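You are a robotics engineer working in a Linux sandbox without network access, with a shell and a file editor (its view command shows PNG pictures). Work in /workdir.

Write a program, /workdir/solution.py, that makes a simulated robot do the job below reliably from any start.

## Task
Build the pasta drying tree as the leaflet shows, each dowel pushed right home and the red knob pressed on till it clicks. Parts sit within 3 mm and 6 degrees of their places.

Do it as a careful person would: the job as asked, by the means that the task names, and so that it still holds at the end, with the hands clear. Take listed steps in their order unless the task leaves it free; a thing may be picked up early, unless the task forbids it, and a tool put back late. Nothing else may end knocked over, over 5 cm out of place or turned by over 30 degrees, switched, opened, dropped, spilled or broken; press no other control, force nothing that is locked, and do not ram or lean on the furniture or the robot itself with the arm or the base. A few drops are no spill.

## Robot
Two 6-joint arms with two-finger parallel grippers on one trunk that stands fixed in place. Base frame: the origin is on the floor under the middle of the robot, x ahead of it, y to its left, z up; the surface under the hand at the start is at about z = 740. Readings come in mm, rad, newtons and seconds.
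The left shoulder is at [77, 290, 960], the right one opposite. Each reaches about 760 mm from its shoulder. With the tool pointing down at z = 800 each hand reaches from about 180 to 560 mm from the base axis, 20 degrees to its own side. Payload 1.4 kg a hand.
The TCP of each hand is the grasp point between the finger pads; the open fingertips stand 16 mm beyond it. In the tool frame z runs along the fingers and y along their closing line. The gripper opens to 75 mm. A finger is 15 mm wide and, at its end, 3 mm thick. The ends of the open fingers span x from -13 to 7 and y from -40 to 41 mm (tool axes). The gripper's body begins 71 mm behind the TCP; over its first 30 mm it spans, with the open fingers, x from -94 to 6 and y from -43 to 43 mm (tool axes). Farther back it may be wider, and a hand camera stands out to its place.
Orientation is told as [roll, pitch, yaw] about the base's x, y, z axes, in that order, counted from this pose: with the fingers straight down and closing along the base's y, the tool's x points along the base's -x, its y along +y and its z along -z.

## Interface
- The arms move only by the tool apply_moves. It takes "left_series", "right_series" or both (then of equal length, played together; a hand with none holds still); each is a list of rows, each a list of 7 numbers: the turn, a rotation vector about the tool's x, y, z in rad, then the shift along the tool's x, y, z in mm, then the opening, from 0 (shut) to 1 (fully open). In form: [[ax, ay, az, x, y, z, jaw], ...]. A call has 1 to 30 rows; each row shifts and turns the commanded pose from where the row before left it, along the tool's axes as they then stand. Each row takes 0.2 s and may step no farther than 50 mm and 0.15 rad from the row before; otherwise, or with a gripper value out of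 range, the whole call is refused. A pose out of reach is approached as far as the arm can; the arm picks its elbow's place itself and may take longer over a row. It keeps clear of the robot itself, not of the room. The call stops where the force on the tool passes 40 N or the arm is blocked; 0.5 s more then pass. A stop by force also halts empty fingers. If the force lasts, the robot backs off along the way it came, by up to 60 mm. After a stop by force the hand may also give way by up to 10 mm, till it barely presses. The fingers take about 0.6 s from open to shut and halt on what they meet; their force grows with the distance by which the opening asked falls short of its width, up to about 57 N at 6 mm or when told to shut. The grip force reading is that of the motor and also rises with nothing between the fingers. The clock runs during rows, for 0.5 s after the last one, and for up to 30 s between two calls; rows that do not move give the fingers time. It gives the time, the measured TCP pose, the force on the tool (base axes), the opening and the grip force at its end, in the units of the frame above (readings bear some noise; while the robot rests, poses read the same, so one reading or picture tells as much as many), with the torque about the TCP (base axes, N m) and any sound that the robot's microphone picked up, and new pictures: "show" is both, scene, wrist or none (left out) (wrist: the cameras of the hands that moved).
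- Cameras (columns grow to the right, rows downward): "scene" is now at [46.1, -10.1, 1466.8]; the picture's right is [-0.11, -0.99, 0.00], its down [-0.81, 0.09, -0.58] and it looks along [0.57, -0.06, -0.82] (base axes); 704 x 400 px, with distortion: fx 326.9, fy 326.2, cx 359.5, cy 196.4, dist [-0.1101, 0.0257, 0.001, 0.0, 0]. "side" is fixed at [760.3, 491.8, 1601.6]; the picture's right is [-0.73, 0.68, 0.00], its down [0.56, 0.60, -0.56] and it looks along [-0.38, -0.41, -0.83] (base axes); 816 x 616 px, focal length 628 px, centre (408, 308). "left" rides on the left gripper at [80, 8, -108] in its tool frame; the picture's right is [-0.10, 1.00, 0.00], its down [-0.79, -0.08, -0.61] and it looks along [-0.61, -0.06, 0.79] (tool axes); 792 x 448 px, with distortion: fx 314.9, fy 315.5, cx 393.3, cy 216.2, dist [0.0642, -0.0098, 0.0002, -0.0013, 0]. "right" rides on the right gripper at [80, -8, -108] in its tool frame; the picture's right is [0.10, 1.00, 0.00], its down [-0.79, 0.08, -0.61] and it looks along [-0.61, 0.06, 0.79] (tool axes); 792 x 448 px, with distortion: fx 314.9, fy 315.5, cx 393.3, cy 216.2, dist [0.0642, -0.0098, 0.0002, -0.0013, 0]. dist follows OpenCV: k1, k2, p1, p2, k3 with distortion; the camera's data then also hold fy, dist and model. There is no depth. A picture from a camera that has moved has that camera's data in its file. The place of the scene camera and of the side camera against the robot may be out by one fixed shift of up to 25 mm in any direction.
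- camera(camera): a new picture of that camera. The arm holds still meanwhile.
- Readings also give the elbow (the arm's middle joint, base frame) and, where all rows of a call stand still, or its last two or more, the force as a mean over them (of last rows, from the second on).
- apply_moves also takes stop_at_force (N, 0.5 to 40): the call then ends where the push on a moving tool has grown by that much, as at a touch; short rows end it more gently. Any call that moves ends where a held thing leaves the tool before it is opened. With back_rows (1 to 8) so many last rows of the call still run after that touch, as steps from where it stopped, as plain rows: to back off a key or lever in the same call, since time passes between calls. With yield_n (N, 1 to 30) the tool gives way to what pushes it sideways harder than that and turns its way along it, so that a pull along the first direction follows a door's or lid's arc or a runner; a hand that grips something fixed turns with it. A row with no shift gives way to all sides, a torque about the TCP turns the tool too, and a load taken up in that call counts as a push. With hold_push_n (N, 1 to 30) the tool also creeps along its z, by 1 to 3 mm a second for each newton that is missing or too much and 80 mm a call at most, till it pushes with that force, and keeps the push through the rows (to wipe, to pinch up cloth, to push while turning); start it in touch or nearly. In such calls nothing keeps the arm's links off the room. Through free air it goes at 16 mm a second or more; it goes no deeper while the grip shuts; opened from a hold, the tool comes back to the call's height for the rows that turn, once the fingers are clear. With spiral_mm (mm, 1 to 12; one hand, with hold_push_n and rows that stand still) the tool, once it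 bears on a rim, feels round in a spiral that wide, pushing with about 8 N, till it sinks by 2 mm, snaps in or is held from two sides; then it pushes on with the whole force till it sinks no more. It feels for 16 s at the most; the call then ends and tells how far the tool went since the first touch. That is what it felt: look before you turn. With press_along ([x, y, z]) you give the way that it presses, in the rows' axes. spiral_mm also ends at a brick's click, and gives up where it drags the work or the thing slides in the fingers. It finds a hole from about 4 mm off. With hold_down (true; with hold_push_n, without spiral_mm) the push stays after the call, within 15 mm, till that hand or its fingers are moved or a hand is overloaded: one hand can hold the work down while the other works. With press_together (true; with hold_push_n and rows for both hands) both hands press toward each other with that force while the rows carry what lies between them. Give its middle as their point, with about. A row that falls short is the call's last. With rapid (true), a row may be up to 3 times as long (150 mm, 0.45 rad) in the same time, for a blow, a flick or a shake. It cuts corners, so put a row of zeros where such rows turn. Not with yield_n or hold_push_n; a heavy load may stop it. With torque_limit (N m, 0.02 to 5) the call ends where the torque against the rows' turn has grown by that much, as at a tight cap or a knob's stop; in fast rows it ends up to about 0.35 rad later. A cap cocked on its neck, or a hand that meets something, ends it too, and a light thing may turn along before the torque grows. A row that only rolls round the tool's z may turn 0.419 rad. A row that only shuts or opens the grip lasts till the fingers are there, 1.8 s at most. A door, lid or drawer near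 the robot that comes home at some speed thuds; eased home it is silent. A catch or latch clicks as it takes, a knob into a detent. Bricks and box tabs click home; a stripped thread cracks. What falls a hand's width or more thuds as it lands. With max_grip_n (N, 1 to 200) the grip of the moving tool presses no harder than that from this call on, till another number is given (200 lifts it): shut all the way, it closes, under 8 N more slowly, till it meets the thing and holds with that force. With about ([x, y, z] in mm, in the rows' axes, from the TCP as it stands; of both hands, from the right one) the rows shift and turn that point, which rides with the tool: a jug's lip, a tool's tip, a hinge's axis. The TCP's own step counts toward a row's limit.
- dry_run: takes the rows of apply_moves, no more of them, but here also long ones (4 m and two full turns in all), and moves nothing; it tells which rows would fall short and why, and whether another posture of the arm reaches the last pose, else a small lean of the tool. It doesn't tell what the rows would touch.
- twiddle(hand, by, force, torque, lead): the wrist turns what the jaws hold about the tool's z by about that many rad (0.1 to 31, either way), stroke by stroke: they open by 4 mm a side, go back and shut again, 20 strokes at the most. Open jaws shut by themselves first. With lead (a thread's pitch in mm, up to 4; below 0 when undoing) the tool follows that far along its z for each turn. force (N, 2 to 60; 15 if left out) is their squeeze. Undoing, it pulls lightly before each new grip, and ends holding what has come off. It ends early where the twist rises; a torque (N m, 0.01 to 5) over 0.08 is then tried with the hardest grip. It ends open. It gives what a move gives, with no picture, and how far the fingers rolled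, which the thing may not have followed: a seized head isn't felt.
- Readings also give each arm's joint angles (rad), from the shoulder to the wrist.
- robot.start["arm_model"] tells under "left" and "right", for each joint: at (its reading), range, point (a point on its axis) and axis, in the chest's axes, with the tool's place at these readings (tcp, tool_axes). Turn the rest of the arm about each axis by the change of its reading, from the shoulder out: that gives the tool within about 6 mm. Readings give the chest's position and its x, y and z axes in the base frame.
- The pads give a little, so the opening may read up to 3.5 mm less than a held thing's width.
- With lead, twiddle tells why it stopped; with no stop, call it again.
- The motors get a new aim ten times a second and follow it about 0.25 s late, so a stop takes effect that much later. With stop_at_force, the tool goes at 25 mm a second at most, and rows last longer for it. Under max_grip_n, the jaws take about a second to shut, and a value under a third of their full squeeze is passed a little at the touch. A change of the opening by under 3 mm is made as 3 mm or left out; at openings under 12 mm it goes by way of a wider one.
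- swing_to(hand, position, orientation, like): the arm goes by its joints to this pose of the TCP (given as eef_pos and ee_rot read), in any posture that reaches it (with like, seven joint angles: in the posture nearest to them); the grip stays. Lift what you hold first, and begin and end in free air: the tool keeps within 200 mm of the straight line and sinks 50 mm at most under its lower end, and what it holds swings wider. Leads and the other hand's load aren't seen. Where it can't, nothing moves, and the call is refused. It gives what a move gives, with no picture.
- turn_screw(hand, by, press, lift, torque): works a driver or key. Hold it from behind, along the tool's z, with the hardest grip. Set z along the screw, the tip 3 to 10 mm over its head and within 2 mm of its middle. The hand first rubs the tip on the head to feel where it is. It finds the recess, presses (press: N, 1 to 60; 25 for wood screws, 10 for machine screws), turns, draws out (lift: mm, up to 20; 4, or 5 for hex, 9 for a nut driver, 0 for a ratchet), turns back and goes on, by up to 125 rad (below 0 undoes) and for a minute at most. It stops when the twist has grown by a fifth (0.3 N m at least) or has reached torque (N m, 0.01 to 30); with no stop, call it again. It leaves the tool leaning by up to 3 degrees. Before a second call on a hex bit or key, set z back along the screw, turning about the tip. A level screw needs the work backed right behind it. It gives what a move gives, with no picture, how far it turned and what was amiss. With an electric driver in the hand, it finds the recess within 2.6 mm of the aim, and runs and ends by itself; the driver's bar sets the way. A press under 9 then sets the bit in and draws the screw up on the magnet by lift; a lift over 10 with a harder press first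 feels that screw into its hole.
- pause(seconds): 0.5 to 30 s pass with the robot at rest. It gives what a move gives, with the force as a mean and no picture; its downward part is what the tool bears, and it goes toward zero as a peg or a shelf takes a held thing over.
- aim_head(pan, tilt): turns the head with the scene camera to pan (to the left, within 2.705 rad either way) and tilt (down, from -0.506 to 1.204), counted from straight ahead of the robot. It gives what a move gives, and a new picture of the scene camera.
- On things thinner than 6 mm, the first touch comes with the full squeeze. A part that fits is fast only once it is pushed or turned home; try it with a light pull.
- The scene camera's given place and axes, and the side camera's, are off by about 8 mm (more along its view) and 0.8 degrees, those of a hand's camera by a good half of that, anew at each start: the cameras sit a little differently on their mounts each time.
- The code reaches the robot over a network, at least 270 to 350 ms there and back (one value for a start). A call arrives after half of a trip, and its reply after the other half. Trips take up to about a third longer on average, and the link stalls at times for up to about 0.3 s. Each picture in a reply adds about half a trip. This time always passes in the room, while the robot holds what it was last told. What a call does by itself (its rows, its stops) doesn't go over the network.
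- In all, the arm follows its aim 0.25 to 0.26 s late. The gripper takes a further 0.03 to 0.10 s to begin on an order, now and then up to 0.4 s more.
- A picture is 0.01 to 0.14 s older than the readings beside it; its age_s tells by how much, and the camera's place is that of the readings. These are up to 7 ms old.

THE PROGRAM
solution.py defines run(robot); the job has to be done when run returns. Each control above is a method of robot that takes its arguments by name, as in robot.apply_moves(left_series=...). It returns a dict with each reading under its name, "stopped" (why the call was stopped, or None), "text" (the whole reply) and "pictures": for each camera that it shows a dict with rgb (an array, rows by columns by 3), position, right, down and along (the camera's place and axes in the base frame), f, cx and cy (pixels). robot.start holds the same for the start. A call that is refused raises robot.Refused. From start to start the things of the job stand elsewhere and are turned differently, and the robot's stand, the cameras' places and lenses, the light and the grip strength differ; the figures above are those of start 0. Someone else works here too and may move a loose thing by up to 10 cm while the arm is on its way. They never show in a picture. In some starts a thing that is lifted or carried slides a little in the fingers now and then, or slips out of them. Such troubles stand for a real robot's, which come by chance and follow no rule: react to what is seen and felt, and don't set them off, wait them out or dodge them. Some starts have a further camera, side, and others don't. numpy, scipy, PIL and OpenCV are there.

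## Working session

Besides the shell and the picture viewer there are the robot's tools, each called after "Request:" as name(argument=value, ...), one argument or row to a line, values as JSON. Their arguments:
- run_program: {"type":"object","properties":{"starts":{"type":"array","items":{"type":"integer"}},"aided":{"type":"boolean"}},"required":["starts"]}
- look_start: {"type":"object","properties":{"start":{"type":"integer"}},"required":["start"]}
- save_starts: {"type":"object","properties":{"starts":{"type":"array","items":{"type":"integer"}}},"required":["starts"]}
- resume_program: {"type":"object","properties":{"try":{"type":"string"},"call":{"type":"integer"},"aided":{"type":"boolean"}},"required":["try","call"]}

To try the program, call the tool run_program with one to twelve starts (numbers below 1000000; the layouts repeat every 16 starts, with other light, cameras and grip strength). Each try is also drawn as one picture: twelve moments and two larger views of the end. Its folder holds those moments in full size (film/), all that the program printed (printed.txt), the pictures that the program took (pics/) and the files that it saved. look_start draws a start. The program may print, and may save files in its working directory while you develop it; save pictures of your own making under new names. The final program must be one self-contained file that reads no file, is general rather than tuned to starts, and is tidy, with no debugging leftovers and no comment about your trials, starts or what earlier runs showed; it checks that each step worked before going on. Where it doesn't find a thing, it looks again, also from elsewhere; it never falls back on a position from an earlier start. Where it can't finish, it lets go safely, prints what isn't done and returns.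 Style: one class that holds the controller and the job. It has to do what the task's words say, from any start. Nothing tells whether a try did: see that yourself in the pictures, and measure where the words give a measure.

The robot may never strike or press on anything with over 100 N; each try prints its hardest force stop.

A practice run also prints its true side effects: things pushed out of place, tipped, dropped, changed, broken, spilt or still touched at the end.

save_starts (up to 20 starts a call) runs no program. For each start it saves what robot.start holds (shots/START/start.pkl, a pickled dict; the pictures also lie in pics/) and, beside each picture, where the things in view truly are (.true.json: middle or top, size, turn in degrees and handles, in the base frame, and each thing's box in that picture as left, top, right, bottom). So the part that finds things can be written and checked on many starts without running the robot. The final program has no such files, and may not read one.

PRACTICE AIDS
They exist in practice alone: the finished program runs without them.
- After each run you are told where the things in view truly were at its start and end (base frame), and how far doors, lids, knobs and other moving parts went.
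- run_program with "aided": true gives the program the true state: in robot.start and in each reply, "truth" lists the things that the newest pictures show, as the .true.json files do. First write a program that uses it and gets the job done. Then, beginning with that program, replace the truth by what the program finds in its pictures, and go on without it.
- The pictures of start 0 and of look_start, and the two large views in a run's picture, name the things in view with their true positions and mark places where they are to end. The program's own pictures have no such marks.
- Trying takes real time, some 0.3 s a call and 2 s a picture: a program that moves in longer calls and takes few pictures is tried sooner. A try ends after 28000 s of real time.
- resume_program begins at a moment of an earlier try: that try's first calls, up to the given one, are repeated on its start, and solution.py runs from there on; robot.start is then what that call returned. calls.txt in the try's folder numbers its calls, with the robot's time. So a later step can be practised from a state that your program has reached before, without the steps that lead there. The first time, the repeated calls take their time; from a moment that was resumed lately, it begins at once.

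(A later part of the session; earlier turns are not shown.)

```bash
cd /workdir/runs; awk '/STEP dowel 6/,0' 033_start1/notes.txt | cut -c1-170 | sed -n 1,150p
```

```text
[497 906s] STEP dowel 6
[497 906s] CHECKPOINT dowel 6
[500 915s] see l d1=48 d2=91 d3=97  0.7s
[505 927s] see r d1=95 d2=89 d5=98 d6=100 d7=55 drilled=92  0.6s
[505 927s] GRIP drilled right p60 [ -0.  -4. 130.] cost 0.4
[509 937s] see r d1=100 d2=95 d3=86 d7=100 d8=100 drilled=99  0.6s
[511 940s] see r d2=100 d3=76 d7=100 d8=100 drilled=99  0.4s
[515 946s] gap 40.0
[516 946s] see r d3=83 d7=100 d8=100 drilled=100  0.5s
[516 946s] GRIP dowel 3 left p45@139 cost 4.8
[518 952s] see l d1=91 d2=100 d3=99  0.5s
[520 955s] see l d1=97 d2=100 d3=99  0.3s
[522 959s] gap 9.0
[525 962s] see l d1=95 d2=99  0.4s
[525 962s] refit dowel 3 0.98 merit 84 0.1s
[529 973s] see lr cross=95 d4=100 d5=60 d7=100 d8=98 drilled=97 foot=97 plain=91  0.9s
[529 973s] refit dowel 3 0.94 merit 79 0.2s
[529 973s] SLID dowel 3 [-8.3 -3.9  1.4] [-1.2  3.2 -0.3] 0.94
[529 973s] miss dowel 3 [-5.  -5.6 68.2] [-1.6  2.9  0.1]
[532 978s] see lr cross=94 d4=100 d5=100 d7=100 d8=97 drilled=94 foot=100 plain=92  0.8s
[532 978s] refit dowel 3 1.00 merit 84 0.1s
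[532 978s] miss dowel 3 [ 1.  -1.6  1.4] [-0.1 -0.  -0.8]
[535 982s] see lr cross=94 d4=99 d5=100 d7=100 d8=89 drilled=97 foot=100 plain=87  2.9s
[535 982s] refit dowel 3 0.99 merit 86 0.1s
[535 982s] miss dowel 3 [0.  1.1 0.7] [ 0.3 -0.1 -0.1]
[538 986s] see lr cross=89 d4=100 d5=100 d7=100 d8=90 drilled=99 foot=100 plain=90  1.6s
[538 986s] refit dowel 3 1.00 merit 86 0.5s
[538 986s] miss dowel 3 [ 0.8 -0.5  0.2] [-0.1  0.1  0.3]
[538 986s] miss dowel 3 [ 1.7 -0.5 36.2] [-0.1  0.1  0.3]
[541 990s] see lr cross=93 d4=96 d5=100 d7=100 d8=80 drilled=99 foot=100 plain=92  2.3s
[541 990s] refit dowel 3 1.00 merit 87 0.4s
[541 990s] miss dowel 3 [-0.8 -2.6 26.8] [0.1 0.4 0.7]
[541 990s] true r 106.5 tilt 16 post [389.0, -50.0, 954.0] 0
[542 996s] lean right 18 felt -16 err 0.25 left 18 felt -15 err 0.19
[544 996s] see lr cross=90 d4=91 d5=100 d7=100 d8=89 drilled=99 foot=100 plain=91  1.4s
[544 996s] refit dowel 3 0.99 merit 84 0.2s
[544 996s] miss dowel 3 [-0.1 -2.7  3.7] [-1.5 -0.4  0.3]
[544 996s] true r 84.6 tilt 16 post [388.0, -49.0, 954.0] 0
[545 1000s] lean right 18 felt -19 err 0.27 left 18 felt -23 err 0.25
[547 1000s] see lr cross=100 d4=100 d5=100 d7=100 d8=69 drilled=97 foot=100 plain=90  1.3s
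[547 1000s] refit dowel 3 0.99 merit 86 0.2s
[547 1000s] miss dowel 3 [-0.4 -1.7  3.4] [-0.2  0.3  0.3]
[547 1000s] true r 83.7 tilt 16 post [390.0, -51.0, 954.0] 0
[548 1004s] lean right 21 felt -22 err 0.31 left 21 felt -26 err 0.29
[550 1004s] see lr cross=100 d4=92 d5=100 d7=100 d8=77 drilled=97 foot=100 plain=91  1.3s
[550 1004s] refit dowel 3 0.99 merit 86 1.1s
[550 1004s] miss dowel 3 [-0.5 -1.4  3.1] [0.1 0.3 0.6]
[550 1004s] true r 83.7 tilt 17 post [390.0, -51.0, 954.0] 0
[551 1008s] lean right 24 felt -25 err 0.35 left 24 felt -28 err 0.33
[553 1008s] see lr cross=100 d2=96 d4=91 d5=100 d7=100 d8=81 drilled=99 foot=100 plain=90  2.9s
[553 1008s] refit dowel 3 0.99 merit 86 0.2s
[553 1008s] miss dowel 3 [-0.5 -1.5  2.8] [0.3 0.4 0.2]
[553 1008s] true r 83.9 tilt 17 post [391.0, -52.0, 954.0] 0
[554 1012s] lean right 27 felt -28 err 0.39 left 27 felt -32 err 0.36
[556 1012s] see lr cross=100 d2=100 d4=90 d5=100 d7=100 d8=69 drilled=97 foot=100 plain=91  2.1s
[556 1012s] refit dowel 3 1.00 merit 88 0.2s
[556 1012s] miss dowel 3 [-0.5 -1.6  2.3] [ 0.4  0.4 -0. ]
[556 1012s] true r 83.9 tilt 17 post [391.0, -52.0, 954.0] 0
[557 1017s] lean right 30 felt -31 err 0.43 left 30 felt -34 err 0.40
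[559 1017s] see lr cross=100 d2=96 d4=98 d5=99 d7=100 d8=67 drilled=99 foot=100 plain=90  1.0s
[559 1017s] refit dowel 3 0.99 merit 88 0.2s
[559 1017s] miss dowel 3 [-0.5 -1.6  2. ] [ 0.5  0.3 -0.2]
[559 1017s] true r 83.9 tilt 17 post [391.0, -52.0, 954.0] 0
[560 1021s] lean right 33 felt -33 err 0.47 left 33 felt -35 err 0.43
[562 1021s] see lr cross=100 d2=100 d4=95 d5=100 d7=100 d8=58 drilled=97 foot=100 plain=89  1.4s
[562 1021s] refit dowel 3 1.00 merit 88 0.2s
[562 1021s] miss dowel 3 [-0.6 -1.6  1.5] [ 0.5  0.3 -0.2]
[562 1021s] true r 83.9 tilt 17 post [391.0, -52.0, 954.0] 0
[563 1025s] lean right 33 felt -33 err 0.48 left 33 felt -36 err 0.42
[568 1033s] see lr cross=71 d3=100 d4=72 d5=100 d7=100 d8=57 drilled=97 foot=100 plain=87  3.8s
[568 1033s] miss dowel 3 [-0.5 -0.1  0.1] [ 1.1  0.1 -0.3]
[568 1033s] DONE dowel 6 True 448s real 144s cpu 281MB
[568 1033s] STEP dowel 7
[568 1033s] CHECKPOINT dowel 7
[571 1042s] see l d1=92 d2=99  0.7s
[576 1054s] see r d1=100 d2=100 d3=99 d7=100 d8=48 drilled=93  0.8s
[576 1054s] GRIP drilled right p60 [  3.  -3. 146.] cost 0.4
[580 1064s] see r d1=100 d2=94 d5=100 d8=65 drilled=100  0.9s
[582 1067s] see r d2=100 d5=100 d8=22 drilled=99 MISSED d8 0.9s
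[585 1072s] gap 40.0
[586 1072s] see r d5=8 d8=67 drilled=100 MISSED d5 0.9s
[586 1072s] GRIP dowel 2 left p45@139 cost 4.8
[588 1079s] see l d1=98 d2=99  0.6s
[590 1082s] see l d1=97 d2=98  0.7s
[595 1090s] gap 8.6
[597 1092s] see l d1=98  0.2s
[597 1092s] refit dowel 2 0.99 merit 87 0.1s
[601 1103s] see lr cross=100 d3=39 d4=100 d5=21 d6=85 d8=31 drilled=97 foot=100 plain=84 MISSED d3 d5 d8 3.5s
[601 1103s] refit dowel 2 0.81 merit 86 0.6s
[601 1103s] miss dowel 2 [-0.2 -0.2 64.1] [-0.9  0.8  0.5]
[604 1108s] see lr cross=100 d3=98 d4=100 d5=26 d6=55 d8=25 drilled=96 foot=100 plain=79 MISSED d5 d8 3.4s
[604 1108s] refit dowel 2 0.81 merit 88 0.6s
[604 1108s] miss dowel 2 [ 0.6 -1.7  0.7] [-0.3  0.2 -0.1]
[607 1113s] see lr cross=100 d3=83 d4=100 d5=29 d6=57 d8=38 drilled=96 foot=100 plain=88 MISSED d5 d8 5.0s
[607 1113s] refit dowel 2 0.83 merit 87 0.2s
[607 1113s] miss dowel 2 [ 0.5  0.7 -0.4] [ 0.  -0.1 -0. ]
[607 1113s] miss dowel 2 [ 1.6  0.7 35.6] [ 0.  -0.1 -0. ]
[610 1118s] see lr cross=100 d3=99 d4=100 d5=26 d6=79 d8=29 drilled=96 foot=100 plain=84 MISSED d5 d8 2.2s
[610 1118s] refit dowel 2 0.81 merit 89 0.2s
[610 1118s] miss dowel 2 [-0.3 -0.3 25.4] [0.  0.2 0.5]
[610 1118s] true r 110.6 tilt 15 post [391.0, -52.0, 954.0] 0
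[611 1126s] lean right 33 felt -31 err 0.46 left 33 felt -33 err 0.42
[616 1134s] see lr d2=46 d3=96 d4=100 d5=30 d6=97 d8=38 drilled=97 foot=100 plain=93 MISSED d5 d8 4.3s
[616 1134s] miss dowel 2 [-0.5 -0.7 24. ] [-1.1  0.1  0.6]
[616 1134s] FAIL dowel 7 RuntimeError('the dowel is not home') mount:1592 < add_dowel:1654
[616 1134s] CHECKPOINT failed
[620 1143s] see r d2=5 d5=9 d8=100 drilled=98 MISSED d2 d5 2.2s
[623 1158s] see s cross=52 d1=100 d2=19 d3=87 d4=77 d5=86 d6=77 d7=67 d8=97 drilled=76 foot=100 knob=90 plain=84 MISSED d2 1.5s
[626 1166s] see r cross=100 d1=100 d4=99 d6=99 d7=100 d8=78 drilled=99 foot=100 knob=100 plain=88  1.8s
[626 1166s] GRIP drilled right p60 [  3.  -3. 146.] cost 0.4
[628 1171s] see r d2=6 d5=100 d8=36 drilled=100 MISSED d2 d8 1.0s
[630 1174s] see r d2=6 d5=100 d8=21 drilled=98 MISSED d2 d8 1.8s
[634 1181s] gap 40.0
[635 1181s] see r d2=100 d5=9 d8=42 drilled=100 MISSED d5 d8 1.1s
[635 1181s] GRIP dowel 2 left p45@139 cost 0.8
[637 1188s] see l cross=100 d2=34 d3=97 d4=98 d5=76 d6=100 d8=100 drilled=95 foot=100 plain=91 MISSED d2 1.7s
[637 1188s] see l d2=28 MISSED d2 0.2s
[637 1188s] FAIL dowel 7 RuntimeError('the dowel is not where it was') confirm:1295 < take_hold:1349 < take_hold:1892 < mount:1574 < add_dowel:1654
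[637 1188s] CHECKPOINT failed
[641 1196s] see r d2=100 d5=9 d8=100 drilled=97 MISSED d5 0.9s
[644 1211s] see s cross=60 d1=100 d2=18 d3=83 d4=87 d5=92 d6=80 d7=64 d8=100 drilled=78 foot=100 knob=95 plain=82 MISSED d2 3.0s
[647 1219s] see r cross=100 d1=100 d4=99 d6=96 d7=100 d8=84 drilled=98 foot=100 knob=100 plain=87  0.8s
[647 1219s] GRIP drilled right p60 [  3.  -3. 146.] cost 0.7
[649 1224s] see r d2=100 d5=100 d8=100 drilled=98  1.0s
[651 1226s] see r d2=100 d5=100 d8=20 drilled=99 MISSED d8 2.2s
[656 1235s] gap 40.0
[657 1235s] see r d2=100 d5=100 d8=31 drilled=100 MISSED d8 0.7s
[657 1235s] GRIP dowel 2 left p45@139 cost 0.7
[659 1243s] see l cross=100 d2=94 d3=98 d4=100 d5=90 d6=100 d8=61 drilled=95 foot=100 plain=93  1.2s
[659 1243s] SLID dowel 2 [ 0.3  1.9 -4.5] [ 0.9 -0.1  0.8] 0.94
[661 1246s] see l cross=100 d2=100 d3=35 d4=100 d5=26 d6=97 d8=36 drilled=96 foot=100 plain=82 MISSED d3 d5 d8 1.4s
[665 1254s] gap 9.0
[667 1254s] see lr cross=100 d3=96 d4=100 d5=46 d6=100 d8=18 drilled=96 foot=100 plain=82 MISSED d8 10.1s
[667 1254s] refit dowel 2 0.92 merit 79 0.6s
[667 1254s] miss dowel 2 [-0.4 -1.2  4.2] [-0.8 -0.1  1.9]
[668 1262s] lean right 33 felt -31 err 0.46 left 33 felt -34 err 0.44
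[673 1270s] see lr cross=100 d2=100 d3=98 d4=100 d5=99 d6=85 d8=47 drilled=96 foot=100 plain=94  4.0s
[673 1270s] miss dowel 2 [-0.4 -0.4 -0.4] [ 0.3  0.1 -0.7]
[673 1270s] DONE dowel 7 True 590s real 175s cpu 281MB
[673 1270s] STEP dowel 8
[673 1270s] CHECKPOINT dowel 8
[676 1279s] see l d1=95  0.8s
[681 1291s] see r d1=100 d2=72 d5=10 d8=100 drilled=98 MISSED d5 1.5s
[681 1291s] GRIP drilled right p68 [  5.   0. 160.] cost 0.4
[685 1302s] see r d3=100 d5=100 drilled=98  2.2s
[687 1304s] see r d3=100 d5=100 drilled=100  0.8s
[690 1310s] gap 39.6
[691 1310s] see r d3=100 d5=100 drilled=100  1.0s
[691 1310s] GRIP dowel 1 left p30@138 cost 6.9
[693 1317s] see l d1=100  0.4s
```

```bash
cd /workdir/runs; for s in 5 6 7 8 9 10 11 13 14; do echo "== $s"; awk '/STEP the knob/,0' 033_start$s/notes.txt | grep -E "GRIP|lean|TEXT|FAIL|miss knob|true" | sed 's/^\[[0-9]* [0-9]*s\] //' | cut -c1-90 | awk '/lean/{f=1} f||/GRIP/' | head -24 | tr '\n' ';' | sed 's/miss knob//g; s/lean right//g; s/TEXT//g' | cut -c1-1100; echo; done
```

```text
== 5
GRIP knob right p40 [ 3.  0. 25.] cost 5.1; 3 felt -4 err 0.05; [-0.6  0.6  2.9] [ 0.3  1.1 -0.3];true [ 0.  0. 96.] z[1031.0, 1069.0] yaw217.0 tilt3; 6 felt -6 err 0.08; [-0.6  0.8  2.6] [ 0.1  0.9 -0. ];true [ 0. -1. 97.] z[1030.0, 1069.0] yaw218.0 tilt3; 9 felt -10 err 0.12; [-0.6  0.7  2.6] [ 0.1  0.4 -0. ];true [ 0.  0. 96.] z[1030.0, 1069.0] yaw218.0 tilt3; ['heard: snap']; 12 felt -14 err 0.16; [-0.1  0.8  1.9] [ 1.9  0.9 -0.2];true [ 0. -1. 95.] z[1030.0, 1068.0] yaw218.0 tilt1; 16 felt -16 err 0.21; [0.6 0.  2.5] [ 0.2 -1.1 -0.3];FAIL the knob RuntimeError('the knob is not home') mount:1592 < add_part:1708;FAIL the knob RuntimeError('there is no grip on the knob') mount:1573 < add_part:1708;FAIL the knob RuntimeError('there is no grip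 on the knob') mount:1573 < add_part:1708;FAIL the knob RuntimeError('there is no grip on the knob') mount:1573 < add_part:1708;FAIL the knob RuntimeError('there is no grip on the knob') mount:1573 < add_part:1708;FAIL the knob RuntimeError('there is no grip on the knob') mount:1573 < add_part:1708;

== 6
GRIP knob right p30 [-2.  0. 26.] cost 0.2; 2 felt -5 err 0.02; [0.  0.1 1.5] [-0.3 -1.2 -0.7];true [ 0.  0. 96.] z[1030.0, 1069.0] yaw76.0 tilt3; 5 felt -6 err 0.05; [-0.1  0.2  1.2] [-0.9 -0.7 -0.5];true [ 0.  0. 96.] z[1030.0, 1069.0] yaw77.0 tilt2; ['heard: snap']; 8 felt -10 err 0.08; [-0.9  0.3 -0.1] [-1.6  4.5 -0.1];true [ 0. -1. 95.] z[1030.0, 1067.0] yaw77.0 tilt0; 12 felt -12 err 0.12; [-2.2 -0.1  1.9] [-0.5  3.6  0.1];

== 7
GRIP knob right p35 [-3.  0. 26.] cost 0.2; 2 felt -3 err 0.03; [-0.4  0.5  2.5] [ 0.  -1.6 -0.8];true [ 1.  0. 96.] z[1031.0, 1069.0] yaw217.0 tilt2; 5 felt -7 err 0.06; [-0.3  0.5  2.4] [-0.1 -1.  -1. ];true [ 0. -1. 97.] z[1031.0, 1069.0] yaw216.0 tilt2; 8 felt -9 err 0.09; [-0.2  0.4  2.2] [ 0.2 -0.8 -1.1];true [ 0.  0. 97.] z[1031.0, 1069.0] yaw216.0 tilt2; 11 felt -12 err 0.12; [-0.2  0.3  2. ] [ 0.1 -0.7 -1.2];true [ 0.  0. 96.] z[1030.0, 1069.0] yaw216.0 tilt2; 14 felt -16 err 0.15; [-0.3  0.3  1.9] [ 0.  -0.6 -1.6];true [ 0.  0. 96.] z[1030.0, 1068.0] yaw216.0 tilt1; 17 felt -17 err 0.19; [-0.2  0.4  1.9] [-0.1 -0.9 -1.2];true [ 0. -1. 96.] z[1030.0, 1068.0] yaw217.0 tilt1; ['heard: snap']; 20 felt -20 err 0.22; [-0.4  0.4  1.2] [-0.5 -0.6 -1. ];true [ 0.  0. 96.] z[1030.0, 1067.0] yaw217.0 tilt0; 24 felt -23 err 0.26;

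== 8
GRIP knob right p35 [ 3.  0. 26.] cost 4.7; 3 felt -5 err 0.04; [ 0.8 -0.4  2.8] [ 0.   0.8 -0.6];true [ 0.  0. 96.] z[1031.0, 1069.0] yaw287.0 tilt3; 6 felt -7 err 0.08; [ 0.8 -0.7  2.6] [-0.5  0.4 -0.7];true [ 0.  1. 96.] z[1030.0, 1069.0] yaw287.0 tilt3; 9 felt -10 err 0.12; [ 0.8 -0.9  2.6] [-0.5  0.1 -1. ];true [ 0.  0. 96.] z[1030.0, 1069.0] yaw286.0 tilt3; 12 felt -14 err 0.15; [ 0.7 -1.   2.2] [-0.4 -0.3 -1.1];true [-1.  1. 96.] z[1030.0, 1069.0] yaw286.0 tilt3; 15 felt -15 err 0.19; [ 0.6 -1.   1.8] [-0.3 -0.3 -1.1];true [ 0.  0. 96.] z[1029.0, 1069.0] yaw286.0 tilt3; ['heard: snap']; 18 felt -18 err 0.22; [ 0.5 -0.2  1.1] [-0.5 -0.7 -1.1];true [ 0.  0. 96.] z[1030.0, 1067.0] yaw286.0 tilt0; 22 felt -22 err 0.27; [ 0.6 -0.3  2.2] [-0.9 -0.7 -0.9];FAIL the knob RuntimeError('the knob is not home') mount:1592 < add_part:1708;GRIP knob left p45 [-4.  0. 25.] cost 0.9;

== 9
GRIP knob right p35 [-3.  0. 26.] cost 0.2; 3 felt -5 err 0.04; [-0.1  0.4  2.1] [-0.2 -0.8 -0.6];true [ 0.  0. 96.] z[1031.0, 1069.0] yaw-20.0 tilt2; 6 felt -8 err 0.07; [-0.2  0.4  1.9] [-0.3 -0.1 -0.9];true [ 0.  0. 97.] z[1031.0, 1069.0] yaw-20.0 tilt1; 9 felt -10 err 0.11; [-0.1  0.4  1.8] [-0.3 -0.1 -1. ];true [ 0.  0. 97.] z[1031.0, 1068.0] yaw-20.0 tilt1; 12 felt -13 err 0.13; [-0.2  0.3  1.8] [-0.3  0.2 -1. ];true [ 0.  0. 97.] z[1031.0, 1068.0] yaw-20.0 tilt1; 15 felt -16 err 0.16; [-0.1  0.3  1.8] [-0.3  0.2 -1.1];true [ 0.  0. 96.] z[1031.0, 1068.0] yaw-20.0 tilt1; ['heard: snap']; 18 felt -19 err 0.20; [-0.4  0.3  0.9] [-0.5  0.6 -1.4];true [ 0. -1. 96.] z[1030.0, 1067.0] yaw-20.0 tilt0; 22 felt -23 err 0.25; [-0.8  0.2  0.8] [-0.2  0.7 -1.5];

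== 10
GRIP knob right p35 [-3.  0. 26.] cost 0.2; 2 felt -4 err 0.02; [-1.4 -0.3  2.4] [-0.8 -1.4  0.8];true [-1. -1. 98.] z[1030.0, 1072.0] yaw29.0 tilt7; 5 felt -7 err 0.06; [-1.5 -0.3  2.3] [-0.7 -1.1  0.2];true [-1. -1. 97.] z[1030.0, 1071.0] yaw28.0 tilt6; 8 felt -10 err 0.10; [-1.5 -0.3  2. ] [-0.5 -0.9  0. ];true [ 0. -1. 97.] z[1030.0, 1071.0] yaw28.0 tilt6; 11 felt -11 err 0.12; [-1.1 -0.4  1.2] [-0.5 -0.  -0.4];true [-1. -1. 97.] z[1029.0, 1070.0] yaw28.0 tilt5; 14 felt -15 err 0.16; [-1.3 -0.4  1.4] [-0.9 -0.7  0.2];true [-1. -1. 97.] z[1029.0, 1070.0] yaw28.0 tilt5; ['heard: snap']; 17 felt -17 err 0.21; [-0.2 -0.1  0.4] [-1.6 -0.5  0.2];true [ 0. -1. 96.] z[1030.0, 1067.0] yaw28.0 tilt0; 21 felt -21 err 0.25; [-1.2 -0.4  1.2] [-0.9 -0.1  0.1];

== 11
GRIP knob right p35 [-3.  0. 26.] cost 0.2; 2 felt -3 err 0.02; [ 0.1 -0.   2. ] [-0.3 -0.4 -0.4];true [ 1.  0. 96.] z[1031.0, 1069.0] yaw171.0 tilt1; 5 felt -5 err 0.04; [ 0.1 -0.1  1.7] [-0.2 -0.4 -0.4];true [ 0.  0. 97.] z[1031.0, 1069.0] yaw171.0 tilt1; 8 felt -8 err 0.07; [-0.  -0.3  1.5] [ 0.  -0.4 -0.4];true [ 0. -1. 97.] z[1031.0, 1068.0] yaw171.0 tilt1; 11 felt -12 err 0.11; [-0.1 -0.5  1.4] [ 0.3 -0.6 -0.6];true [ 0. -1. 97.] z[1031.0, 1068.0] yaw171.0 tilt1; 14 felt -14 err 0.14; [-0.1 -0.5  1.5] [ 0.2 -0.6 -0.3];true [ 1.  0. 97.] z[1031.0, 1068.0] yaw171.0 tilt0; 17 felt -15 err 0.16; [-0.  -0.4  1.5] [ 0.2 -0.6 -0.3];true [ 1.  0. 97.] z[1031.0, 1068.0] yaw171.0 tilt0; 20 felt -18 err 0.20; [-0.  -0.3  1.4] [ 0.3 -0.6 -0.3];true [ 1.  0. 96.] z[1031.0, 1068.0] yaw171.0 tilt0; ['heard: snap']; 23 felt -22 err 0.23;

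== 13
GRIP knob right p35 [-3.  0. 26.] cost 0.6; 3 felt -2 err 0.03; [0.  0.4 1.7] [ 0.2 -0.7 -0.3];true [ 0.  0. 97.] z[1031.0, 1069.0] yaw60.0 tilt2; 6 felt -6 err 0.06; [0.  0.4 1.5] [ 0.3 -0.7 -0.5];true [ 0.  0. 97.] z[1031.0, 1069.0] yaw60.0 tilt1; 9 felt -8 err 0.10; [-0.   0.4  1.2] [ 0.1 -0.9 -0.4];true [ 0.  0. 96.] z[1030.0, 1068.0] yaw60.0 tilt1; ['heard: snap']; 12 felt -11 err 0.12; [-0.4  0.4  0.4] [ 0.8 -0.5 -0.3];true [-1.  0. 96.] z[1030.0, 1067.0] yaw60.0 tilt0; 16 felt -16 err 0.16; [-0.5  0.5  0.6] [ 0.6 -0.3 -0.2];

== 14
GRIP knob right p35 [-3.  0. 26.] cost 0.2; 2 felt -3 err 0.03; [0.8 0.2 2.2] [-0.3 -6.4 -0.4];true [ 0.  0. 97.] z[1030.0, 1070.0] yaw47.0 tilt3; 5 felt -4 err 0.06; [0.6 0.4 1.9] [-0.1 -1.6 -0.2];true [ 0.  1. 97.] z[1031.0, 1069.0] yaw47.0 tilt1; 8 felt -8 err 0.08; [0.6 0.4 1.8] [-0.3 -1.4  0.3];true [ 1.  1. 97.] z[1031.0, 1068.0] yaw47.0 tilt1; 11 felt -11 err 0.11; [0.4 0.4 1.7] [-0.4 -1.3 -0.6];true [ 0.  1. 96.] z[1031.0, 1068.0] yaw47.0 tilt1; ['heard: snap']; 14 felt -13 err 0.14; [-0.   0.3  1. ] [-0.9 -1.3 -1.1];true [ 1.  0. 96.] z[1030.0, 1067.0] yaw47.0 tilt1; 18 felt -17 err 0.17; [-0.3  0.1  0.5] [-0.6 -1.4 -1. ];
```

```bash
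cd /workdir/runs; awk '/STEP dowel 5/,/STEP dowel 6/' 033_start9/notes.txt | cut -c1-150 | tail -42; awk '/STEP dowel 7/,/STEP dowel 8/' 033_start9/notes.txt | cut -c1-150 | grep -v refit | tail -62
```

```text
[677 1278s] miss dowel 4 [-2.  -1.7  0.4] [-0.   0.4 -0.2]
[680 1283s] see lr cross=100 d3=100 d5=100 d6=94 d7=54 drilled=99 foot=100 plain=86  3.1s
[680 1283s] refit dowel 4 1.00 merit 82 1.0s
[680 1283s] miss dowel 4 [1.3 0.1 1.2] [-0.  -0.  -0.1]
[683 1287s] see lr cross=100 d3=100 d5=100 d6=95 d7=54 drilled=98 foot=100 plain=97  0.7s
[683 1287s] refit dowel 4 1.00 merit 85 0.1s
[683 1287s] miss dowel 4 [-0.4  0.1  0. ] [0.1 0.1 0. ]
[683 1287s] miss dowel 4 [ 0.7  0.1 36. ] [0.1 0.1 0. ]
[686 1291s] see lr cross=100 d3=100 d5=100 d6=94 d7=69 drilled=98 foot=100 plain=100  4.3s
[686 1291s] refit dowel 4 0.99 merit 83 0.7s
[686 1291s] miss dowel 4 [ 0.2 -0.3 25.4] [ 0.2  0.1 -0. ]
[686 1291s] true r 109.9 tilt 15 post [418.0, -41.0, 954.0] 0
[687 1297s] lean right 23 felt -18 err 0.30 left 23 felt -18 err 0.20
[689 1297s] see lr cross=100 d5=15 d6=74 d7=100 drilled=99 foot=100 plain=96 MISSED d5 2.6s
[689 1297s] refit dowel 4 1.00 merit 80 0.2s
[689 1297s] miss dowel 4 [ 0.9 -0.   0.6] [-2.  -0.3  0.5]
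[689 1297s] true r 85.9 tilt 15 post [415.0, -38.0, 955.0] 0
[690 1302s] lean right 27 felt -26 err 0.38 left 27 felt -29 err 0.31
[695 1310s] see lr cross=100 d4=100 d5=100 d6=83 d7=98 drilled=98 foot=100 plain=88  3.3s
[695 1310s] miss dowel 4 [ 0.4 -0.1  3.1] [-0.7  0.1  0.5]
[695 1310s] FAIL dowel 5 RuntimeError('the dowel is not home') mount:1592 < add_dowel:1654
[695 1310s] CHECKPOINT failed
[699 1317s] see r d3=100 d4=100 d6=100 d7=100 drilled=96  0.7s
[702 1332s] see s cross=97 d1=100 d2=99 d3=100 d4=62 d5=86 d6=71 d7=100 d8=96 drilled=77 foot=74 knob=58 plain=88  0.8s
[704 1338s] see r cross=100 d1=100 d2=72 d3=87 d5=81 d7=44 d8=100 drilled=74 foot=100 plain=84  1.6s
[704 1338s] GRIP drilled right p60 [ -3.  -3. 116.] cost 0.5
[707 1344s] see r d3=87 d4=100 d6=96 d7=100 drilled=95  0.5s
[709 1347s] see r d3=100 d4=100 d6=95 d7=100 drilled=96  0.9s
[712 1352s] gap 39.7
[713 1352s] see r d4=100 d6=100 d7=100 drilled=98  0.9s
[713 1352s] GRIP dowel 4 left p40@138 cost 0.8
[715 1360s] see l cross=100 d4=100 d5=97 d6=100 d7=100 drilled=97 foot=100 plain=100  0.6s
[717 1363s] see l cross=100 d4=99 d5=100 d6=77 d7=97 drilled=99 foot=100 plain=83  2.2s
[721 1370s] gap 9.0
[723 1370s] see lr cross=100 d5=100 d6=73 d7=100 drilled=98 foot=100 plain=98  1.5s
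[723 1370s] refit dowel 4 1.00 merit 79 0.5s
[723 1370s] miss dowel 4 [ 0.3 -0.1 -0.3] [-0.3  0.1  1.3]
[724 1377s] lean right 27 felt -24 err 0.39 left 27 felt -26 err 0.34
[729 1384s] see lr cross=100 d4=100 d5=97 d6=89 d7=100 drilled=100 foot=100 plain=100  3.9s
[729 1384s] miss dowel 4 [ 0.4  0.1 -1.6] [ 0.2 -0.4  1.5]
[729 1384s] DONE dowel 5 True 548s real 213s cpu 292MB
[729 1384s] STEP dowel 6
[857 1629s] true r 102.2 tilt 6 post [422.0, -41.0, 954.0] 1
[858 1638s] lean right 22 felt -22 err 0.32 left 22 felt -24 err 0.32
[860 1638s] see lr cross=100 d3=92 d4=34 d5=88 d6=100 d8=88 drilled=97 foot=100 plain=83 MISSED d4 1.6s
[860 1638s] SLID dowel 2 [12.  -0.8  1.5] [-0.4 -5.2  0.7] 0.53
[860 1638s] miss dowel 2 [-0.3  0.4 16.7] [ 2.1 -2.8  1.4]
[860 1638s] true r 101.9 tilt 6 post [422.0, -41.0, 954.0] 1
[861 1646s] lean right 25 felt -24 err 0.37 left 25 felt -26 err 0.37
[863 1646s] see lr cross=100 d3=100 d4=34 d5=85 d6=96 d8=97 drilled=99 foot=100 plain=78 MISSED d4 1.4s
[863 1646s] SLID dowel 2 [ 9.8 -0.2  3.6] [-0.2 -4.3  0.9] 0.46
[863 1646s] miss dowel 2 [-0.6  0.  16.5] [ 2.  -2.5  1.4]
[863 1646s] true r 101.0 tilt 6 post [422.0, -41.0, 954.0] 1
[864 1654s] lean right 28 felt -27 err 0.40 left 28 felt -26 err 0.37
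[866 1654s] see lr cross=82 d3=100 d4=94 d5=91 d6=99 d8=100 drilled=98 foot=100 plain=99  1.0s
[866 1654s] SLID dowel 2 [-3.1  0.5 14.5] [0.3 1.5 1.3] 0.92
[866 1654s] miss dowel 2 [-0.7 -1.1 -1.7] [-1.7 -0.3 -0.2]
[866 1654s] true r 84.4 tilt 10 post [420.0, -36.0, 954.0] 1
[867 1661s] lean right 32 felt -28 err 0.45 left 32 felt -27 err 0.45
[872 1670s] see lr cross=4 d2=37 d3=100 d4=51 d5=69 d6=100 d8=97 drilled=99 foot=100 plain=100 MISSED cross d2 1.8s
[872 1670s] see lr d2=70  0.3s
[872 1670s] SLID dowel 2 [-2.2 -9.  -6.1] [-1.5 -1.6 -0.7] 0.70
[872 1670s] miss dowel 2 [ -0.3 -10.5  -7.5] [-2.7 -2.2 -0.9]
[872 1670s] FAIL dowel 7 RuntimeError('the dowel is not home') mount:1592 < add_dowel:1654
[872 1670s] CHECKPOINT failed
[876 1679s] see r d2=68 d4=64 d5=100 drilled=99  0.4s
[880 1696s] see s cross=73 d1=100 d2=34 d3=89 d4=61 d5=100 d6=99 d7=100 d8=99 drilled=68 foot=100 knob=59 plain=88 MISSED d2 1.1s
[883 1704s] see r cross=100 d1=100 d2=10 d5=75 d6=99 d7=100 d8=100 drilled=97 foot=99 knob=55 plain=95 MISSED d2 1.0s
[883 1704s] GRIP drilled right p60 [  3.  -3. 146.] cost 1.2
[885 1709s] see r d2=27 d4=71 d5=94 drilled=96 MISSED d2 0.7s
[887 1712s] see r d2=12 d4=51 d5=89 drilled=98 MISSED d2 0.6s
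[890 1718s] gap 39.7
[891 1718s] see r d2=43 d4=75 d5=89 drilled=98  0.4s
[891 1718s] GRIP dowel 2 left p45@129 cost 0.9
[893 1725s] see l d2=64 d3=100 d4=98 d5=77 d6=100 d8=94 drilled=95 foot=100 plain=100  0.7s
[895 1728s] see l d2=63 d3=95 d4=100 d5=17 d6=100 d8=100 drilled=96 foot=100 plain=40 MISSED plain d5 1.4s
[900 1737s] gap 9.0
[902 1737s] see lr d3=99 d4=87 d5=68 d6=100 d8=100 drilled=99 foot=100 plain=79  0.8s
[902 1737s] miss dowel 2 [-1.1 -9.8 -8.4] [-3.   0.3  4.3]
[903 1746s] lean right 23 felt -20 err 0.32 left 23 felt -20 err 0.25
[908 1753s] see lr d2=51 d3=98 d4=82 d5=82 d6=100 d8=100 drilled=98 foot=100 plain=100  0.9s
[908 1753s] miss dowel 2 [-0.7 -9.7 -8.4] [-2.7  0.   3.9]
[908 1753s] FAIL dowel 7 RuntimeError('the dowel is not home') mount:1592 < add_dowel:1654
[908 1753s] CHECKPOINT failed
[912 1760s] see r d2=85 d4=40 d5=100 drilled=96 MISSED d4 0.4s
[916 1776s] see s cross=58 d1=100 d2=51 d3=84 d4=78 d5=100 d6=99 d7=100 d8=100 drilled=67 foot=97 knob=57 plain=87  0.5s
[919 1784s] see r cross=100 d1=24 d2=56 d5=79 d6=100 d7=100 d8=100 drilled=97 foot=98 knob=97 plain=93 MISSED d1 1.2s
[919 1784s] GRIP drilled right p60 [  3.  -3. 146.] cost 1.1
[921 1789s] see r d2=61 d4=45 d5=75 drilled=96  0.4s
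[923 1791s] see r d2=51 d4=46 d5=100 drilled=97  0.3s
[926 1797s] gap 39.7
[927 1797s] see r d2=50 d4=68 d5=89 drilled=100  0.4s
[927 1797s] GRIP dowel 2 left p45@139 cost 0.9
[929 1804s] see l cross=100 d2=45 d3=100 d4=98 d5=100 d6=100 d8=91 drilled=97 foot=100 plain=100  0.6s
[931 1808s] see l cross=100 d2=64 d3=99 d4=100 d5=84 d6=100 d8=100 drilled=89 foot=100 plain=100  0.7s
[936 1816s] gap 9.0
[938 1816s] see lr cross=100 d3=96 d4=88 d5=51 d6=97 d8=100 drilled=99 foot=100 plain=88  0.8s
[938 1816s] SLID dowel 2 [0.4 4.6 6.8] [ 1.3  0.9 -1. ] 0.50
[938 1816s] miss dowel 2 [-2.4 -4.1 -1.3] [-1.9  1.4  3.1]
[939 1825s] lean right 23 felt -21 err 0.32 left 23 felt -21 err 0.26
[944 1832s] see lr cross=100 d2=100 d3=100 d4=82 d5=75 d6=100 d8=89 drilled=99 foot=100 plain=79  1.0s
[944 1832s] miss dowel 2 [-0.9 -1.9 -3.7] [-0.4 -0.4  3.5]
[944 1832s] DONE dowel 7 True 869s real 294s cpu 292MB
[944 1832s] STEP dowel 8
```

```bash
cd /workdir/runs; ls | tr '\n' ' '; grep -l "left the tool" */notes.txt */printed.txt 2>/dev/null; for d in 03[23]_start*; do echo -n "$d: "; grep SLID $d/notes.txt | awk '{print}' | sed 's/^\[\([0-9]*\) [0-9]*s\] SLID/\1/' | tr '\n' ';' | cut -c1-600; echo; done
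```

```text
002_start1 003_start12 004_start12 005_start12 006_start0 006_start10 006_start2 006_start7 007_start4 008_start7 009_start7 010_start7 011_start7 012_start7 013_start7 014_start7 015_start7 016_start7 017_start7 018_start7 019_start7 020_start7 021_start7 022_start7 023_start7 024_start7 025_start1 026_start1 027_start1 028_start1 029_start1 030_start1 031_start1 032_start0 032_start1 032_start2 032_start3 032_start5 032_start9 033_start1 033_start10 033_start11 033_start13 033_start14 033_start3 033_start4 033_start5 033_start6 033_start7 033_start8 033_start9 035_start4 033_start1/notes.txt
033_start1/printed.txt
032_start0: 
032_start1: 
032_start2: 
032_start3: 
032_start5: 
032_start9: 
033_start1: 234 dowel 4 [-32.5   1.4   5. ] [-0.1 12.8 -0.2] 0.72;254 dowel 4 [-6.   0.5  0.6] [ 0.3  2.7 -0.5] 0.40;529 dowel 3 [-8.3 -3.9  1.4] [-1.2  3.2 -0.3] 0.94;659 dowel 2 [ 0.3  1.9 -4.5] [ 0.9 -0.1  0.8] 0.94;

033_start10: 807 knob [-1.5 -0.4 -0.1] [-0.6  6.9  0.7] 0.97;

033_start11: 
033_start13: 
033_start14: 804 knob [ 0.6 -0.1  0.2] [-0.3 -5.3 -0.3] 0.93;

033_start3: 
033_start4: 50 knob [-3.7 -1.   4.4] [-0.3  1.  -0.1] 1.00;54 knob [-0.4  0.2 -1.2] [-0.6  7.8  0.7] 1.00;58 knob [-3.  -0.   0.5] [ 0.2  4.9 -0. ] 1.00;

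033_start5: 
033_start6: 30 knob [ 5.8  0.6 -6.1] [ 1.  12.3  0.3] 0.95;34 knob [-7.8  0.9  6. ] [  1.  -12.8   0.9] 0.93;734 knob [-2.   0.4 -1.5] [ 0.7 18.5  0.1] 0.94;739 knob [-1.7  0.4  3.6] [ -0.5 -15.6  -0. ] 0.36;760 knob [-1.4  0.2 -0.4] [-0.4  5.1  0.5] 0.99;

033_start7: 35 plain [-2.6 -0.3 -9.4] [-0.2  0.5 -0.2] 0.92;

033_start8: 400 dowel 5 [5.  0.3 0. ] [ 0.1 -2.   0.6] 0.48;

033_start9: 81 knob [-0.2  0.1 -2.6] [ 0.  11.2  1.1] 1.00;230 cross [-0.7 -7.2  0.2] [-0.2 -0.1  1.1] 0.49;245 cross [1.2 5.1 2. ] [-0.5  0.5 -0.7] 0.79;337 drilled [-0.6 -0.1 -7.5] [-0.2 -0.2 -0.2] 0.87;342 drilled [-0.1  0.   8. ] [-0.1  0.  -0.2] 0.99;854 dowel 2 [11.3  2.2  0.5] [ 1.  -5.  -0.7] 0.55;857 dowel 2 [12.4 -1.4  1.5] [-0.6 -5.4 -0.6] 0.54;860 dowel 2 [12.  -0.8  1.5] [-0.4 -5.2  0.7] 0.53;863 dowel 2 [ 9.8 -0.2  3.6] [-0.2 -4.3  0.9] 0.46;866 dowel 2 [-3.1  0.5 14.5] [0.3 1.5 1.3] 0.92;872 dowel 2 [-2.2 -9.  -6.1] [-1.5 -1.6 -0.7] 0.70;938 dowel 2 [0.4 4.6 6.8] [ 1.3  0.9 -1. ] 0.50;991 d
```

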